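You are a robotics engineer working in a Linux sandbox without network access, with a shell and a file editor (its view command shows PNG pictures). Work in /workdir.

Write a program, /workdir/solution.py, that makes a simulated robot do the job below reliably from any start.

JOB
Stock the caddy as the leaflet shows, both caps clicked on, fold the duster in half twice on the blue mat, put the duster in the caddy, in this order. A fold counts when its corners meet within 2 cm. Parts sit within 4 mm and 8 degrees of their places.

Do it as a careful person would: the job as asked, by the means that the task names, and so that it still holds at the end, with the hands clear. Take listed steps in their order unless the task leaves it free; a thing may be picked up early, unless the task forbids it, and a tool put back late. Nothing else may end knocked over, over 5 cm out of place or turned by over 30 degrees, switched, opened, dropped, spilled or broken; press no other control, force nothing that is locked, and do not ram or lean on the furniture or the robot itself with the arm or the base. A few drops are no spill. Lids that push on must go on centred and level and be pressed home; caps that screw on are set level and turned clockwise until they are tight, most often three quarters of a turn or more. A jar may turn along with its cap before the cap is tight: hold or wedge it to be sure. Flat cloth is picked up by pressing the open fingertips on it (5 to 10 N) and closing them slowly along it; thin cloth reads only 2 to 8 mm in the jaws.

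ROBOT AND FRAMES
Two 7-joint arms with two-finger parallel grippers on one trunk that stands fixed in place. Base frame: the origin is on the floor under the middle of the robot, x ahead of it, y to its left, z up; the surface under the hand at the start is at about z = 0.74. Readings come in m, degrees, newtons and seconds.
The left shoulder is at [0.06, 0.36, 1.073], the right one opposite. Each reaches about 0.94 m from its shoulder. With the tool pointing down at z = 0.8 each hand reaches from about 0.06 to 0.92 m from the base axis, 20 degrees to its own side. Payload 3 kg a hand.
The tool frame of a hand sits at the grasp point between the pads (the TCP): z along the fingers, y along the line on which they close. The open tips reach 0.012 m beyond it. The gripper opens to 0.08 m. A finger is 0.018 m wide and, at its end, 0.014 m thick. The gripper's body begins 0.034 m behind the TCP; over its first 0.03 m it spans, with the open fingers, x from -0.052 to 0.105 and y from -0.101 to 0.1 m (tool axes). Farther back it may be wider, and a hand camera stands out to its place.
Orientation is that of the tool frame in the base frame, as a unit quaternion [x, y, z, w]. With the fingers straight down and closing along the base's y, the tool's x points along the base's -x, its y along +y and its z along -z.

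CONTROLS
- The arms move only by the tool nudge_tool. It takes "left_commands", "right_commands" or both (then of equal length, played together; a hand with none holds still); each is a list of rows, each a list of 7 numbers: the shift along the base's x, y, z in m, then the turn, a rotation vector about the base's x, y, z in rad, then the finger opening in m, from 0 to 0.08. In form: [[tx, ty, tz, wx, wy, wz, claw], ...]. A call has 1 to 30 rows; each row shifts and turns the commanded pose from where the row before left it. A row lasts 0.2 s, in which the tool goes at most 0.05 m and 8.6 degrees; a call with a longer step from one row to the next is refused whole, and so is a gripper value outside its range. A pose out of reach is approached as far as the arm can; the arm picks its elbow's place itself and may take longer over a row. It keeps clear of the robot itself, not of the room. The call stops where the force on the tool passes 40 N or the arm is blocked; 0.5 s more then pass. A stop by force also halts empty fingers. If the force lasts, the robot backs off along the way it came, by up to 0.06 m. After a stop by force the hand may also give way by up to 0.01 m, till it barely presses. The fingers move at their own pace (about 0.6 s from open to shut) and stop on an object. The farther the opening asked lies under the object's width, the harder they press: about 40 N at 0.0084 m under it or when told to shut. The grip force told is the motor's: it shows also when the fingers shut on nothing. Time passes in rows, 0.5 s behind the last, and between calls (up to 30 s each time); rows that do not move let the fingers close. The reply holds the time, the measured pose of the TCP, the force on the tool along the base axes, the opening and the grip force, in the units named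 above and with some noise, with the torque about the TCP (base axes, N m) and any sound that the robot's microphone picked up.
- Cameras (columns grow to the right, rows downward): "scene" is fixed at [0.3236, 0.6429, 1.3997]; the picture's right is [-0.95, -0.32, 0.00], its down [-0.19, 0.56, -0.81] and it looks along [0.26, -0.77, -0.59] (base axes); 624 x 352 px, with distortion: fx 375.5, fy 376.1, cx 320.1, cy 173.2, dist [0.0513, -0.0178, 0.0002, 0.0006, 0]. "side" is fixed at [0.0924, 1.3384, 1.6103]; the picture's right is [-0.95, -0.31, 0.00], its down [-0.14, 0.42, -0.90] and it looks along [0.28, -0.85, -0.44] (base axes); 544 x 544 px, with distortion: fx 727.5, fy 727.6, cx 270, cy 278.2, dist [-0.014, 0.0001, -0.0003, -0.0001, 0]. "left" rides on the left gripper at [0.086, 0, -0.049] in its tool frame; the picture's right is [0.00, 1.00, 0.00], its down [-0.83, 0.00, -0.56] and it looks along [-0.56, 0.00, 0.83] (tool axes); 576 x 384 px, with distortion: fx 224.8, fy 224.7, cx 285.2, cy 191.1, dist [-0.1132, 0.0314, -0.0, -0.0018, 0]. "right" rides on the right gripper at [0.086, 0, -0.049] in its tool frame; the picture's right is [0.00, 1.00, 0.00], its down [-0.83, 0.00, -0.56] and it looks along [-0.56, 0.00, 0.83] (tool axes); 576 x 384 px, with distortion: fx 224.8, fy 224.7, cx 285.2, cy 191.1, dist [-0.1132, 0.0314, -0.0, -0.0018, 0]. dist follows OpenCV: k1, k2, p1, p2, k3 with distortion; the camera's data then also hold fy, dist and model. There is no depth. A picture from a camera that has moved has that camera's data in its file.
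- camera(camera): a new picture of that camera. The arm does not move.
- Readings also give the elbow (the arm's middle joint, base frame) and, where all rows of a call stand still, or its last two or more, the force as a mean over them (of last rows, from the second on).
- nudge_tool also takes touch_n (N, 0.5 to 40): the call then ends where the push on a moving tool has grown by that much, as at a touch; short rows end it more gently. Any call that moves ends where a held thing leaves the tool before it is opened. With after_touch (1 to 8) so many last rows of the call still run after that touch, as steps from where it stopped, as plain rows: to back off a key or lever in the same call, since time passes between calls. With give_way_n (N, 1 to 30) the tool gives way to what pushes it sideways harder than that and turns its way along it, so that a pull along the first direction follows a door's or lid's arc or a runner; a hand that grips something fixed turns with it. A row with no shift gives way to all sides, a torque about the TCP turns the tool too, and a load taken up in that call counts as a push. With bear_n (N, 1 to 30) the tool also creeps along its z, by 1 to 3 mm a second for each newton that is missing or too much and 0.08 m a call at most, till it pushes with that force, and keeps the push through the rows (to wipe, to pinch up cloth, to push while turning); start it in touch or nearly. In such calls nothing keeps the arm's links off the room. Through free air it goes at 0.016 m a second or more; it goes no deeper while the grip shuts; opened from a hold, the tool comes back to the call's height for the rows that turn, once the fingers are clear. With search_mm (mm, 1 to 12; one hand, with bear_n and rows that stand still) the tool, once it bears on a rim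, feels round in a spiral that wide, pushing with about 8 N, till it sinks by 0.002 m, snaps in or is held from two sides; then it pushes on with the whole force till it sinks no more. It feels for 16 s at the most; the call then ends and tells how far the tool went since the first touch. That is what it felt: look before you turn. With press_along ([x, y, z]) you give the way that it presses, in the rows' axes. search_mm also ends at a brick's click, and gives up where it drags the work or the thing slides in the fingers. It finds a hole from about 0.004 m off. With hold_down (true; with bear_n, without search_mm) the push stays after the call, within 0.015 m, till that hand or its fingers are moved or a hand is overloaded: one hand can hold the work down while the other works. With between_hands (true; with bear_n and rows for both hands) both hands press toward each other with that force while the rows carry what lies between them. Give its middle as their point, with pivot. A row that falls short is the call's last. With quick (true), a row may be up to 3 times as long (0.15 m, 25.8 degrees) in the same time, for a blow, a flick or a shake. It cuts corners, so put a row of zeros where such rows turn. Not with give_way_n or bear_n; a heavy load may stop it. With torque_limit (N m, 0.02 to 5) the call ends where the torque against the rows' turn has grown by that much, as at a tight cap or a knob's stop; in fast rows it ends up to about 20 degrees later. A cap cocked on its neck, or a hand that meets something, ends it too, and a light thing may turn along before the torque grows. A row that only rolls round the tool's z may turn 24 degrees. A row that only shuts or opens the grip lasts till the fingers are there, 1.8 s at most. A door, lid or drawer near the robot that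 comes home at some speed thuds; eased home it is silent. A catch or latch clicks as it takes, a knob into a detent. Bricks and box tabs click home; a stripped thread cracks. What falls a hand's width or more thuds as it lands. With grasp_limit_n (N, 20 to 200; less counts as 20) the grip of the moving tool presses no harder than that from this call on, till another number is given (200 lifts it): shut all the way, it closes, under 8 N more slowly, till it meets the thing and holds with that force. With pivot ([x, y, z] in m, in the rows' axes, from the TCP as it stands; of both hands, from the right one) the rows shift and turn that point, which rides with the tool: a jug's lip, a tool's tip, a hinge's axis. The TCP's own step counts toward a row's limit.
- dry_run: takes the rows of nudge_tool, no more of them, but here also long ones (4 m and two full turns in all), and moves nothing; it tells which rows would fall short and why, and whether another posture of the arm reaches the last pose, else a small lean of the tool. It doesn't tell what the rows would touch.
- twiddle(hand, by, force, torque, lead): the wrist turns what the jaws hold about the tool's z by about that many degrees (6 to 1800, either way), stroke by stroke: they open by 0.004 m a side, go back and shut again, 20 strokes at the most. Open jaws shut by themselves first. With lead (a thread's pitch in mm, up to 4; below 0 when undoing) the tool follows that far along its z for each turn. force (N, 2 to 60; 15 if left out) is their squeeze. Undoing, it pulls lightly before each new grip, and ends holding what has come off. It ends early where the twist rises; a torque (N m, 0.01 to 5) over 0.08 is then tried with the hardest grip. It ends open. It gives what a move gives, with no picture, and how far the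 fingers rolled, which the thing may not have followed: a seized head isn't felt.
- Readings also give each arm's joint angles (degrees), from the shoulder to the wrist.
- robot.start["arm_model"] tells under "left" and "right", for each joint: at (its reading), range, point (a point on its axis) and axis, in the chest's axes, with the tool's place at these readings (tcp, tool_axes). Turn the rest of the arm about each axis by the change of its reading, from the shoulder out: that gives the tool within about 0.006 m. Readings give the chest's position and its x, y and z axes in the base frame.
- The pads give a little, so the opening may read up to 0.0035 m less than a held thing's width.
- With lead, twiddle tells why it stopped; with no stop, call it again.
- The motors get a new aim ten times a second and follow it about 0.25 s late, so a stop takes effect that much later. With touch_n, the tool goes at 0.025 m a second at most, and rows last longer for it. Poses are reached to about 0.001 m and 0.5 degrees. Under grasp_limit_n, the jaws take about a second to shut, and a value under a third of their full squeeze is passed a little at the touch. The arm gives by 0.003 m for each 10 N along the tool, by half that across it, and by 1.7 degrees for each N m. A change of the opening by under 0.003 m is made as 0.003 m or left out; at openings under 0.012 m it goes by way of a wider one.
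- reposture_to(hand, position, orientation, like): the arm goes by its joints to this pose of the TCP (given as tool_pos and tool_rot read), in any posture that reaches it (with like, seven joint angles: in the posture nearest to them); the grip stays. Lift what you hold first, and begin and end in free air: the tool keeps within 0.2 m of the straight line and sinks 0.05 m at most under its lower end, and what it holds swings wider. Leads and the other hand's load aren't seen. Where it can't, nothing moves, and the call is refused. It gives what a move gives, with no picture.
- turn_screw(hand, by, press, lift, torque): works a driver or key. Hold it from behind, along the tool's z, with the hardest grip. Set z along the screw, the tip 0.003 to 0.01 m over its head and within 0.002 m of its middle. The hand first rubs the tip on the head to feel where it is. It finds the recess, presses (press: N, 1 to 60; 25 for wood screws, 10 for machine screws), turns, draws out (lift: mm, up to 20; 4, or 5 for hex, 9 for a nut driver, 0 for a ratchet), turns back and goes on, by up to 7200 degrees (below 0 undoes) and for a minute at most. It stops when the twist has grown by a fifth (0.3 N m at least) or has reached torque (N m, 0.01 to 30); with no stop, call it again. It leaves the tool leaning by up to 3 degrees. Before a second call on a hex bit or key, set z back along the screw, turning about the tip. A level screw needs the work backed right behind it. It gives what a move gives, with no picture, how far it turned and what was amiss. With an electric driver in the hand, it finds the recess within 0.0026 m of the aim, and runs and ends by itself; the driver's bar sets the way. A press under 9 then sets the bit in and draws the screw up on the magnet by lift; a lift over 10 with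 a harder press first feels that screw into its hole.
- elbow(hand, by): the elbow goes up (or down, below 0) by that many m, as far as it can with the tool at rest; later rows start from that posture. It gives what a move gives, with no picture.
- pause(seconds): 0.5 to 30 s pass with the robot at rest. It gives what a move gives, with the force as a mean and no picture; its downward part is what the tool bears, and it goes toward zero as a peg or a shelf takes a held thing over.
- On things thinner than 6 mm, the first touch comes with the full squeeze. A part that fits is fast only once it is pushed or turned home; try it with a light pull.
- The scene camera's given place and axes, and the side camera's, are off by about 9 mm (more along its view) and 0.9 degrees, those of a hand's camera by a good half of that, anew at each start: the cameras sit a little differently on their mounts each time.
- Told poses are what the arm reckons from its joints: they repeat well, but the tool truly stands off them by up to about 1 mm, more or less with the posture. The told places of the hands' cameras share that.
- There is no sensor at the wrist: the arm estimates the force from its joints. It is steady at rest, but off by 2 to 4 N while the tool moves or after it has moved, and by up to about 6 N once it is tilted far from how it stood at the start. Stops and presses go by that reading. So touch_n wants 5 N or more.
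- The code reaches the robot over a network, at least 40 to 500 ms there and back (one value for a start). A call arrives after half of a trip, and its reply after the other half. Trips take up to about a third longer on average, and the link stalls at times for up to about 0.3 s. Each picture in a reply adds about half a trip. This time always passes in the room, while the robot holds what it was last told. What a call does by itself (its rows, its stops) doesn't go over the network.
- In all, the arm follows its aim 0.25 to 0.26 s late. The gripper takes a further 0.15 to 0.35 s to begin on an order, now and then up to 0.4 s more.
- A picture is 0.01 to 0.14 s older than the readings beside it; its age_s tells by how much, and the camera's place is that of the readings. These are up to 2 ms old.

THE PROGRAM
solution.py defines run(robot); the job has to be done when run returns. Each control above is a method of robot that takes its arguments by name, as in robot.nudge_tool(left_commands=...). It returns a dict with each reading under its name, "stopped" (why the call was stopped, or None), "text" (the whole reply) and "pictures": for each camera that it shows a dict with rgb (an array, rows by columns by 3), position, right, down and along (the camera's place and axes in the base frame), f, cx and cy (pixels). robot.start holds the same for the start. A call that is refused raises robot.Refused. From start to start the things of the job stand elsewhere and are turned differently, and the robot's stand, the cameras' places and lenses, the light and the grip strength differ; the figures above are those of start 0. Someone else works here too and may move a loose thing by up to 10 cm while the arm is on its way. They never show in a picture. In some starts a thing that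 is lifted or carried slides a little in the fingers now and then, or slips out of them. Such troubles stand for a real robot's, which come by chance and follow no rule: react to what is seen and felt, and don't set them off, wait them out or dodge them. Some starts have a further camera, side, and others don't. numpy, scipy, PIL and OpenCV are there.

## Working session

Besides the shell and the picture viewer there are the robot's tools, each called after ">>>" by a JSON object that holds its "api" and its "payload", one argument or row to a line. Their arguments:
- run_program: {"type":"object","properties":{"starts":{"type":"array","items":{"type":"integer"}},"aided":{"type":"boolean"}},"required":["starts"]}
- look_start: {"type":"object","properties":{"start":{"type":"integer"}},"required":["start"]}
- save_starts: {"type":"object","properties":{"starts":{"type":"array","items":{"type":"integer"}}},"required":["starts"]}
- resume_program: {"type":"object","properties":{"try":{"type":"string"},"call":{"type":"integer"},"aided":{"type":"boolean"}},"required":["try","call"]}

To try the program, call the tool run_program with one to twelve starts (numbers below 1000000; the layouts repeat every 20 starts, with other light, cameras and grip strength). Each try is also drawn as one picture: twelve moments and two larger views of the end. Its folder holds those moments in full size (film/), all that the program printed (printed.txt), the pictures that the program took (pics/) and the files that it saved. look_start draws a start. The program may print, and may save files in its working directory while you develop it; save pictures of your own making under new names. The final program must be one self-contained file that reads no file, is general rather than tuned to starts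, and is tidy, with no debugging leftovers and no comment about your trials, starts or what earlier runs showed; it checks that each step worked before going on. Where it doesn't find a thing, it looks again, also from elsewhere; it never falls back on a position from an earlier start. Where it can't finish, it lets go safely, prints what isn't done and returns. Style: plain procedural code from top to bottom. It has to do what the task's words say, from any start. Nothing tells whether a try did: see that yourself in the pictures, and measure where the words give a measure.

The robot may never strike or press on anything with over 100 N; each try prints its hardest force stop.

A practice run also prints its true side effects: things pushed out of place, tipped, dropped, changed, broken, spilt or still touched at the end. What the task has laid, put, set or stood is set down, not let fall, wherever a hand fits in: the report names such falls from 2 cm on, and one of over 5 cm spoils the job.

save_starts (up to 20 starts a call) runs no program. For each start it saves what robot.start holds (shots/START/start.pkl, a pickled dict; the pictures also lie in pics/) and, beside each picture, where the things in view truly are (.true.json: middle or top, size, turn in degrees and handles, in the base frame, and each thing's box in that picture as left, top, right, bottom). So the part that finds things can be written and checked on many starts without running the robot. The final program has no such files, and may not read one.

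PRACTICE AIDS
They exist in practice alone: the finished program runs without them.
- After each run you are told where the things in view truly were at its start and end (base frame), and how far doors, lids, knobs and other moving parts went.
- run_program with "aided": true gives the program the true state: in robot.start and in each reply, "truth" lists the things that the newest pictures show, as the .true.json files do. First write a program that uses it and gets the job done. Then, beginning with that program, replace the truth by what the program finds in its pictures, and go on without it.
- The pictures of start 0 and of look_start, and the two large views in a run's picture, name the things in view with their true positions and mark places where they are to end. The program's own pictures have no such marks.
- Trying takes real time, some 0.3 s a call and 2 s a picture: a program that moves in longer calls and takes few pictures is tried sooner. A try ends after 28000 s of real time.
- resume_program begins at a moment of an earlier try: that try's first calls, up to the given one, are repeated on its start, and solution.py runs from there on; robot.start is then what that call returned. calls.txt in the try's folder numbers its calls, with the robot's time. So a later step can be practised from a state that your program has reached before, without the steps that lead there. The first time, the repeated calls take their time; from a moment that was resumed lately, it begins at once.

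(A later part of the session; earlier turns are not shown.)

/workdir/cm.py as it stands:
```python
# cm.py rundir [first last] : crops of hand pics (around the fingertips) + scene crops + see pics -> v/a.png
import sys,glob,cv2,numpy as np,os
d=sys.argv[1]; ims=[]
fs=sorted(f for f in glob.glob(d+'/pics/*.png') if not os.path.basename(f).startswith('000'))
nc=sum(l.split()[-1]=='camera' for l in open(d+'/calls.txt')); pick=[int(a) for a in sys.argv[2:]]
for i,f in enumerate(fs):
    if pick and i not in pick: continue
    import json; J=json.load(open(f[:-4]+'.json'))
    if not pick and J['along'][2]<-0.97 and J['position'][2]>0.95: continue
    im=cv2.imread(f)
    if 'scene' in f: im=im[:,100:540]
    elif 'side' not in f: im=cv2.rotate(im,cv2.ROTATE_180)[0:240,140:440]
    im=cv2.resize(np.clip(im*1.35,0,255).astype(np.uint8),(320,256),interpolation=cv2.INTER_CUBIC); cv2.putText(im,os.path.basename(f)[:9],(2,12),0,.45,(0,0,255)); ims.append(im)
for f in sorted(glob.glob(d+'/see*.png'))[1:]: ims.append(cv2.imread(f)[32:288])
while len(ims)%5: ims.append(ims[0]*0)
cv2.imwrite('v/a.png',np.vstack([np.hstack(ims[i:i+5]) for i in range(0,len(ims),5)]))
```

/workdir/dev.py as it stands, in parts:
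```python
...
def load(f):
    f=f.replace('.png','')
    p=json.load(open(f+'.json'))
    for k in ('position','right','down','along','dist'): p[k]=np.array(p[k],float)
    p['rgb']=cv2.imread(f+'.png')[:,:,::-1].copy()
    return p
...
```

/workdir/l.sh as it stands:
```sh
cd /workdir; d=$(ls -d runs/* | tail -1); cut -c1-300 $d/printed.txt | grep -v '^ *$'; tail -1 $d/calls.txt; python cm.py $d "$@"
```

>>> {"api": "resume_program", "payload": {
  "try": "026_start65",
  "call": 263,
  "aided": true
}}

```text
start 65: the program ran to its end; ended at 800 s after 63 calls; force stops 5, the hardest at 48 N; side effects: none; picture: runs/028_start65/film.png
truly, at the start (base frame, m): screen spray middle [0.819, -0.482, 0.788], turned -98.0 degrees; swab tube middle [0.695, -0.198, 0.775], turned 139.0 degrees; dusting brush middle [0.663, -0.335, 0.777], turned 90.0 degrees; key cleaner middle [0.749, -0.282, 0.78], turned -85.0 degrees; spray cap middle [0.652, -0.29, 0.753], turned -135.0 degrees; tube cap middle [0.475, -0.269, 0.748], turned -12.0 degrees; duster middle [0.547, -0.052, 0.767], its own corners [[0.5, -0.048, 0.742], [0.496, -0.127, 0.741], [0.484, -0.119, 0.741], [0.578, 0.054, 0.741]], 18% lying open; blue mat top [0.747, -0.207, 0.74], turned -90.0 degrees; caddy top [0.561, -0.468, 0.744], turned -89.0 degrees; caddy leaflet middle [0.876, -0.169, 0.873], turned -90.0 degrees; keyboard middle [0.29, -0.758, 1.044], turned -180.0 degrees; postal box lid flap middle [0.602, 0.25, 0.741], turned to 0.0 degrees (shut 90.0, open 0.0); caddy middle [0.593, -0.468, 0.752], turned -89.0 degrees
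truly, at the end (base frame, m): screen spray middle [0.685, -0.4, 0.792], turned -101.0 degrees; swab tube middle [0.686, -0.452, 0.779], turned 140.0 degrees; dusting brush middle [0.686, -0.499, 0.781], turned -29.0 degrees; key cleaner middle [0.686, -0.538, 0.784], turned -2.0 degrees; spray cap middle [0.685, -0.4, 0.831], turned -139.0 degrees; tube cap middle [0.686, -0.452, 0.815], turned -2.0 degrees; duster middle [0.554, -0.479, 0.749], its own corners [[0.485, -0.424, 0.756], [0.51, -0.396, 0.745], [0.491, -0.414, 0.761], [0.49, -0.42, 0.751]], 27% lying open; blue mat top [0.747, -0.207, 0.74], turned -90.0 degrees; caddy top [0.561, -0.468, 0.744], turned -89.0 degrees; caddy middle [0.593, -0.468, 0.752], turned -89.0 degrees; postal box right lid wing middle [0.49, 0.344, 0.741], turned to 0.0 degrees (shut 90.0, open 0.0); postal box right back ear middle [0.48, 0.45, 0.741], turned to 0.0 degrees (shut 90.0, open 0.0); postal box lid middle [0.602, 0.347, 0.741], turned to 0.0 degrees (shut 90.0, open 0.0); postal box back wall middle [0.602, 0.449, 0.741], turned to -0.0 degrees (shut 90.0, open 0.0); postal box right side middle [0.48, 0.557, 0.741], turned to 0.0 degrees (shut 90.0, open 0.0); postal box lid flap middle [0.602, 0.25, 0.741], turned to 0.0 degrees (shut 90.0, open 0.0)
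truly, parts that move: postal box lid flap turns from 90 (shut) to 0 (open) degrees: 0 at the start, 0 to 0 on the way, 0 at the end; postal box right lid wing turns from 90 (shut) to 0 (open) degrees: 0 at the start, 0 to 0 on the way, 0 at the end; postal box right back ear turns from 90 (shut) to 0 (open) degrees: 0 at the start, 0 to 0 on the way, 0 at the end; postal box lid turns from 90 (shut) to 0 (open) degrees: 0 at the start, 0 to 0 on the way, 0 at the end; postal box back wall turns from 90 (shut) to 0 (open) degrees: -0 at the start, -0 to -0 on the way, -0 at the end; postal box right side turns from 90 (shut) to 0 (open) degrees: 0 at the start, 0 to 0 on the way, 0 at the end; postal box left lid wing turns from 90 (shut) to 0 (open) degrees: 0 at the start, 0 to 0 on the way, 0 at the end
```

```bash
cd /workdir && sh l.sh
```

```text
SEE 1 669.5 area 0.0376 [0.139 0.282] 0.52 0.756 (446 56 16) (458 -217 11) (446 -215 1) (447 60 7)
 Q [[445, -218], [581, -213], [584, 63], [451, 62]] [137. 276. 133. 280.] gaps [12, 4]
  z 0.0139 0.0142 f 8.0 15.5 [-0.16, -0.19, 0.03] w 0.0032 0.0032
  C 685.8 (447 50 17) (478 -204 51) (459 -209 43) (448 57 6) [[514, -173, 57]]
  C 689.6 (447 50 18) (481 -17 34) (459 -15 17) (448 57 6) [[518, 14, 34]]
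SEE 2 704.0 area 0.0193 [0.146 0.142] 0.26 0.766 (446 51 14) (470 72 2) (454 55 20) (448 57 7)
 Q [[446, -76], [584, -77], [587, 54], [445, 72]] [138. 131. 143. 148.] gaps [31, 8, 23, 6, 26, 6]
  C 717.7 (445 55 13) (468 78 1) (454 60 21) (448 60 7) [[515, 16, 17]]
  C 728.0 (446 58 9) (469 80 1) (451 66 5) (448 62 6) [[456, 26, 18]]
  C 739.0 (445 57 12) (468 80 1) (457 67 19) (448 62 7) [[572, 8, 17]]
SEE 3 749.4 area 0.0201 [0.148 0.148] 0.27 0.759 (446 57 12) (468 80 1) (457 67 19) (448 62 7)
 Q [[450, -68], [585, -71], [593, 65], [444, 82]] [135. 137. 150. 151.] gaps [31, 14, 17, 5, 26, 10]
  C 768.3 (446 49 14) (470 73 1) (454 52 20) (448 53 7) [[519, -58, 16]]
  C 770.9 (443 37 11) (468 65 1) (452 45 19) (447 41 7) [[517, -60, 47]]
w 0.0037
  C 781.1 (481 -343 11) (505 -316 1) (489 -332 15) (485 -342 4) [[555, -438, 58]]
  C 784.4 (485 -426 15) (510 -397 5) (492 -417 22) (491 -421 11) [[557, -528, 35]]
STOP 791.1 stopped in row 4 (right hand): the force on the tool passed its limit at 40 N (the readings are from after the stop); the commanded pose is now the measured one
STOP 793.0 stopped in row 2 (right hand): the force on the tool passed its limit at 40 N (the readings are from after the stop); the commanded pose is now the measured one
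STOP 795.1 stopped in row 2 (right hand): the force on the tool passed its limit at 40 N (the readings are from after the stop); the commanded pose is now the measured one
STOP 797.1 stopped in row 2 (right hand): the force on the tool passed its limit at 48 N (the readings are from after the stop); the commanded pose is now the measured one
STOP 799.0 stopped in row 2 (right hand): the force on the tool passed its limit at 40 N (the readings are from after the stop); the commanded pose is now the measured one
FAILED the duster was not found
326 799.4 s camera
```

View /workdir/v/a.png

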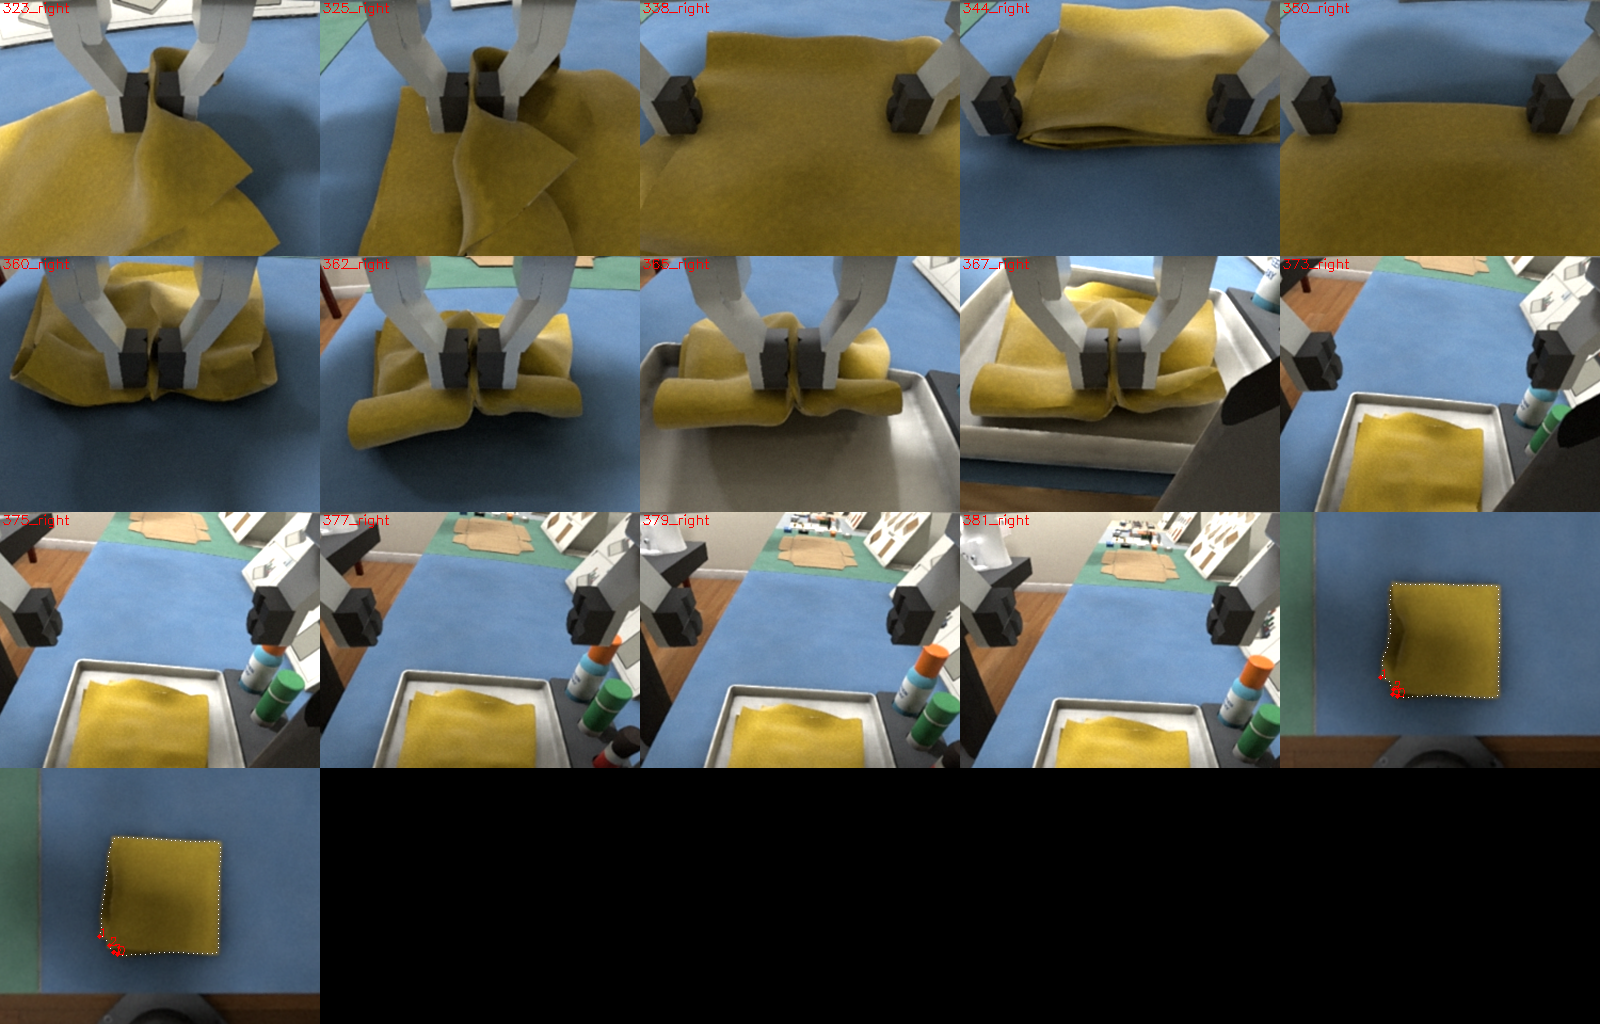

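```bash
cd /workdir
grep -v '^ *$' runs/020_start31/printed.txt | sed -n '/^SEE 1/,$p' | cut -c1-190 | head -40; ls shots | tr '\n' ' '; python - <<'EOF'
import cv2,glob,numpy as np
f=sorted(glob.glob('shots/4/pics/*scene.png')+glob.glob('shots/11/pics/*side.png')+glob.glob('shots/4/pics/*side.png')); print(f)
ims=[cv2.imread(x) for x in f[:2]]
cv2.imwrite('v/a.png',np.hstack([cv2.resize(i,None,fx=400/i.shape[0],fy=400/i.shape[0]) for i in ims]))
EOF
```

```text
SEE 1 198.1 area 0.0138 [0.191 0.107] 0.19 0.803 (339 -19 1) (392 -98 1) (330 -57 43) (477 69 3)
 pairs [(0.156, 3, 7), (0.103, 7, 3), (0.098, 3, 6), (0.096, 3, 5)]
 grip {'left': ([0.459, 0.053], [-118.0, 0.0]), 'right': ([0.389, -0.079], [62.0, 0.0])}
STOP 219.4 stopped in row 10 (right hand): the held thing left the tool; the commanded pose is now the measured one
  pinched 221.5 [0.0031, 0.0]
SEE 2 234.9 area 0.0145 [0.189 0.109] 0.2 0.79 (344 -15 1) (390 -111 1) (337 -60 37) (495 41 1)
 pairs [(0.222, 1, 3), (0.111, 3, 1), (0.068, 2, 3), (0.05, 4, 1)]
 grip {'left': ([0.473, 0.034], [-127.0, 0.0]), 'right': ([0.382, -0.089], [53.0, 0.0])}
  pinched 261.7 [0.0024, 0.0029]
  stretched 0.241 [0.0022, 0.0029] [np.float64(-0.3), np.float64(2.4)]
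  C 272.9 (599 -100 158) (633 -154 292) (569 19 187) (632 133 261) [[618, 101, 310], [618, -141, 310]]
NOTE 284.0 {'left hand out of reach, approached as far as the arm can': 'row 3 (row 3: joint 4 at its end (1 is at the shoulder); short by 0.006 m and 0.0 degrees)'}
SEE 3 292.4 area 0.0262 [0.142 0.266] 0.35 0.779 (371 -92 8) (291 -136 18) (307 -9 1) (304 126 1)
 pairs [(0.925, 2, 3), (0.367, 0, 2), (0.228, 1, 2), (0.206, 3, 2)]
 grip {'left': ([0.29, 0.105], [-73.0, 0.0]), 'right': ([0.349, -0.091], [107.0, 0.0])}
NOTE 302.2 {'left hand out of reach, approached as far as the arm can': 'row 11 (row 11: joint 2, 4 at its end (1 is at the shoulder); short by 0.023 m and 0.0 degrees)'}
NOTE 304.4 {'left hand out of reach, approached as far as the arm can': "row 7 (row 7: the arm would meet the robot's body; short by 0.011 m and 0.0 degrees)"}
STOP 313.0 stopped in row 5 (right hand): the force on the tool passed its limit at 40 N (the readings are from after the stop); the commanded pose is now the measured one
  pinched 314.6 [0.0, 0.0]
NOTE 320.1 {'left hand out of reach, approached as far as the arm can': 'row 4 (row 4: joint 4 at its end (1 is at the shoulder); short by 0.029 m and 0.0 degrees)'}
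SEE 4 328.4 area 0.0253 [0.139 0.264] 0.35 0.779 (372 -87 1) (292 -136 18) (307 -9 1) (293 129 1)
 pairs [(0.702, 2, 3), (0.477, 0, 2), (0.19, 3, 2), (0.157, 2, 0)]
 grip {'left': ([0.285, 0.105], [-72.0, 0.0]), 'right': ([0.348, -0.089], [108.0, 0.0])}
NOTE 338.2 {'left hand out of reach, approached as far as the arm can': 'row 11 (row 11: joint 2, 4 at its end (1 is at the shoulder); short by 0.028 m and 0.0 degrees)'}
NOTE 340.6 {'left hand out of reach, approached as far as the arm can': 'row 8 (row 8: the arm would meet the other arm; short by 0.014 m and 0.0 degrees)'}
  pinched 357.0 [0.002, 0.0024]
  stretched 0.214 [0.0018, 0.0024] [np.float64(-2.1), np.float64(3.1)]
  C 366.9 (619 -136 297) (597 -151 60) (591 92 48) (626 107 276) [[620, 87, 310], [619, -128, 309]]
NOTE 377.9 {'left hand out of reach, approached as far as the arm can': 'row 3 (row 3: joint 4 at its end (1 is at the shoulder); short by 0.004 m and 0.0 degrees)'}
SEE 5 386.6 area 0.0685 [0.271 0.273] 0.91 0.765 (225 -129 16) (482 -164 2) (500 109 1) (261 113 24)
 pairs [(1.265, 1, 2), (0.827, 0, 1), (0.803, 2, 4), (0.301, 2, 3)]
 grip {'left': ([0.483, 0.091], [-94.0, 0.0]), 'right': ([0.467, -0.146], [86.0, 0.0])}
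NOTE 401.7 {'left hand out of reach, approached as far as the arm can': 'row 8 (row 8: the arm would meet the other arm; short by 0.012 m and 0.0 degrees)'}
  pinched 420.9 [0.0018, 0.0]
SEE 6 433.8 area 0.0675 [0.271 0.274] 0.9 0.764 (228 -129 16) (494 -149 1) (507 114 6) (274 123 23)
 pairs [(1.092, 1, 2), (0.756, 0, 1), (0.726, 2, 4), (0.287, 2, 1)]
 grip {'left': ([0.494, 0.098], [-95.0, 0.0]), 'right': ([0.475, -0.134], [85.0, 0.0])}
  pinched 457.7 [0.002, 0.0024]
  stretched 0.233 [0.002, 0.0024] [np.float64(-4.4), np.float64(4.3)]
  C 465.9 (594 -150 69) (629 -143 288) (631 115 301) (567 101 76) [[620, 98, 309], [619, -137, 309]]
0 1 10 11 12 13 14 15 16 17 18 19 2 3 4 5 6 7 8 9 ['shots/11/pics/000_side.png', 'shots/4/pics/000_scene.png', 'shots/4/pics/000_side.png']
```

View /workdir/v/a.png

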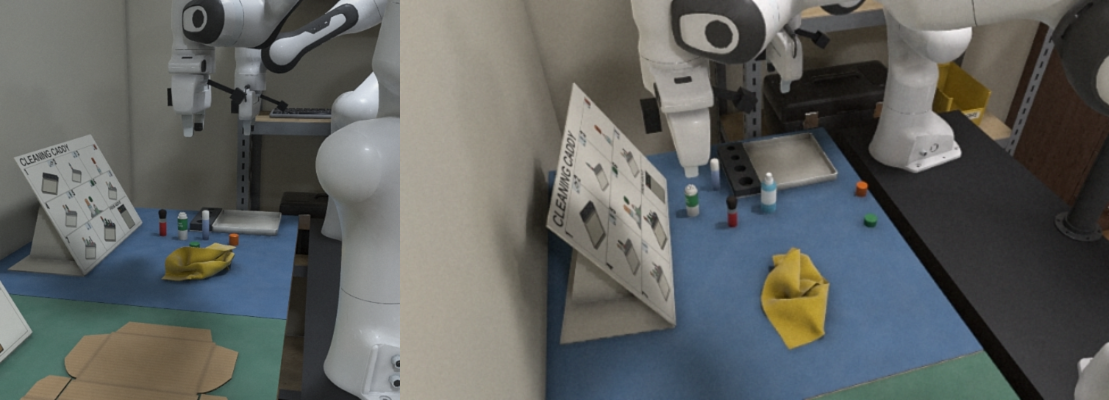

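```bash
cd /workdir && python - <<'EOF'
import json,glob,numpy as np
for s in range(20):
    T={}
    for f in glob.glob(f'shots/{s}/pics/*.true.json'):
        J=json.load(open(f)); J=J if isinstance(J,list) else J.get('things',J)
        for t in J: T.setdefault(t['name'],{}).update(t)
    g=lambda n:np.array(T[n].get('top') or T[n].get('centre') or T[n].get('middle'))
    try:
        m=g('blue mat')[:2]-(.346,.3585); print(s,m.round(3),'tray',(g('caddy')[:2]-m).round(3),'leaf',(g('caddy leaflet')[:2]-m-(.096,0)).round(3),end=' | ' if s%2==0 else '\n')
    except Exception as e: print(s,e,list(T['caddy']))
EOF
```

```text
0 'caddy leaflet' ['name', 'top', 'size', 'yaw', 'centre', 'tilt', 'foot_top_z', 'box']
1 [ 0.401 -0.516] tray [0.141 0.129] leaf [0.427 0.457]
2 'caddy leaflet' ['name', 'top', 'size', 'yaw', 'centre', 'tilt', 'foot_top_z', 'box']
3 'caddy leaflet' ['name', 'top', 'size', 'yaw', 'centre', 'tilt', 'foot_top_z', 'box']
4 [ 0.201 -0.516] tray [0.141 0.129] leaf [0.458 0.312] | 5 [ 0.401 -0.566] tray [0.16  0.097] leaf [0.379 0.396]
6 'caddy leaflet' ['name', 'top', 'size', 'yaw', 'centre', 'tilt', 'foot_top_z', 'box']
7 [ 0.401 -0.616] tray [0.141 0.131] leaf [0.467 0.333]
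8 'caddy leaflet' ['name', 'top', 'size', 'yaw', 'centre', 'tilt', 'foot_top_z', 'box']
9 'caddy leaflet' ['name', 'top', 'size', 'yaw', 'centre', 'tilt', 'foot_top_z', 'box']
10 [ 0.451 -0.516] tray [0.181 0.203] leaf [0.418 0.435] | 11 [ 0.201 -0.516] tray [0.141 0.129] leaf [0.449 0.392]
12 'caddy leaflet' ['name', 'top', 'size', 'yaw', 'centre', 'tilt', 'foot_top_z', 'box']
13 'caddy leaflet' ['name', 'top', 'size', 'yaw', 'centre', 'tilt', 'foot_top_z', 'box']
14 'caddy leaflet' ['name', 'top', 'size', 'yaw', 'centre', 'tilt', 'foot_top_z', 'box']
15 [ 0.301 -0.516] tray [0.141 0.129] leaf [0.433 0.379]
16 'caddy leaflet' ['name', 'top', 'size', 'yaw', 'centre', 'tilt', 'foot_top_z', 'box']
17 'caddy leaflet' ['name', 'top', 'size', 'yaw', 'centre', 'tilt', 'foot_top_z', 'box']
18 'caddy leaflet' ['name', 'top', 'size', 'yaw', 'centre', 'tilt', 'foot_top_z', 'box']
19 'caddy leaflet' ['name', 'top', 'size', 'yaw', 'centre', 'tilt', 'foot_top_z', 'box']
```

```bash
cd /workdir && python - <<'EOF'
import json,glob,numpy as np
for s in (0,2,3,6,8,9,12,13,14,16,17,18,19):
    T={}
    for f in glob.glob(f'shots/{s}/pics/*.true.json'):
        J=json.load(open(f)); J=J if isinstance(J,list) else J.get('things',J)
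        for t in J: T.setdefault(t['name'],{}).update(t)
    g=lambda n:np.array(T[n].get('top') or T[n].get('centre') or T[n].get('middle'))
    m=g('blue mat')[:2]-(.346,.3585); print(s,m.round(2),(g('caddy')[:2]-m).round(3),end=' | ')
EOF
cat t5.py | head -30; sed -n 20,60p dev.py
```

```text
0 [ 0.4  -0.52] [0.141 0.129] | 2 [ 0.5  -0.52] [0.13  0.169] | 3 [ 0.4  -0.52] [0.141 0.129] | 6 [ 0.45 -0.52] [0.141 0.129] | 8 [ 0.4  -0.57] [0.141 0.13 ] | 9 [ 0.45 -0.57] [0.141 0.13 ] | 12 [ 0.4  -0.52] [0.141 0.129] | 13 [ 0.45 -0.57] [0.141 0.13 ] | 14 [ 0.4  -0.57] [0.137 0.118] | 16 [ 0.4  -0.57] [0.141 0.13 ] | 17 [ 0.4  -0.52] [0.141 0.13 ] | 18 [ 0.35 -0.57] [0.155 0.206] | 19 [ 0.4  -0.52] [0.141 0.13 ] | from dev import *
import time
S=lib()
job=newjob(); job.update(mat=np.array([0.40096,-0.51544,0.24]),leaflet=np.array([0.85336,-0.1006,3.24]),caddy=np.array([0.66621,-0.38576,-0.154]))
for n in (157,165,173,181):
    v=view_of(S,job,f'runs/007_start3/pics/{n}_right.png'); t=time.time()
    o=S.duster_outline(job,v); print(S.area_of(o),S.choose_grip(job,o),time.time()-t)
    x=cv2.undistortPoints(np.array(uv,float).reshape(-1,1,2),K(p),p['dist']).reshape(2)
    d=x[0]*p['right']+x[1]*p['down']+p['along']; return d/np.linalg.norm(d)
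def tri(obs):
    A=np.zeros((3,3));b=np.zeros(3)
    for p,uv in obs:
        d=ray(p,uv);M=np.eye(3)-np.outer(d,d);A+=M;b+=M@p['position']
    return np.linalg.solve(A,b)
import types,pickle
from scipy.spatial.transform import Rotation
def lib(*names):
    m=types.ModuleType('m'); src=''.join(open(f).read() for f in sorted(glob.glob('src/[a-s]_*.py')))
    open('/tmp/lib.py','w').write(src); exec(compile(src,'/tmp/lib.py','exec'),m.__dict__); return m
_A=np.array([[0,1,0],[-0.827,0,-0.5622],[-0.5622,0,0.827]])
def newjob(): return {'now':{},'balance':{},'mount':{'left':np.zeros(6),'right':np.zeros(6)},'parts':{}}
def view_of(S,job,f,w=0.08):
    p=load(f); h='left' if 'left' in f else 'right'
    Rm=Rotation.from_matrix(np.array([p['right'],p['down'],p['along']]).T@_A)
    job['now'].update({h+'_tool_pos':p['position']-Rm.apply([0.0855,0,-0.0488]),h+'_tool_rot':Rm.as_quat(),h+'_gripper_width':w})
    v=S.make_view(job,h,p); v['rgb']=p['rgb']; return v
def truths(s):
    T={}
    for f in glob.glob(f'shots/{s}/pics/*.true.json'):
        for t in json.load(open(f))['things']: T[t['name']+('_t' if 'top' in t else '')]=t
    return T
np.set_printoptions(precision=4,suppress=True,linewidth=200)
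def overlay(S,v,name,foot,axis=np.array([0,0,1.]),half=60,k=3):
    _,P,_=S.part_outline(v,name,np.array(foot,float),axis); uv=S.project(v,P); c=uv.mean(0).round()
    M=np.array([[k,0,-k*(c[0]-half)],[0,k,-k*(c[1]-half)]],float)
    im=cv2.warpAffine(np.clip(v['rgb'][:,:,::-1]*1.6,0,255).astype(np.uint8),M,(2*half*k,2*half*k),flags=cv2.INTER_CUBIC)
    for p in uv: cv2.circle(im,tuple(((p-c+half)*k).round().astype(int)),1,(0,255,255),-1)
    return cv2.rotate(im,cv2.ROTATE_180)
def sheet(ims,cols,f='v/a.png'):
    ims=list(ims)
    while len(ims)%cols: ims.append(ims[0]*0)
    cv2.imwrite(f,np.vstack([np.hstack(ims[i:i+cols]) for i in range(0,len(ims),cols)]))
```

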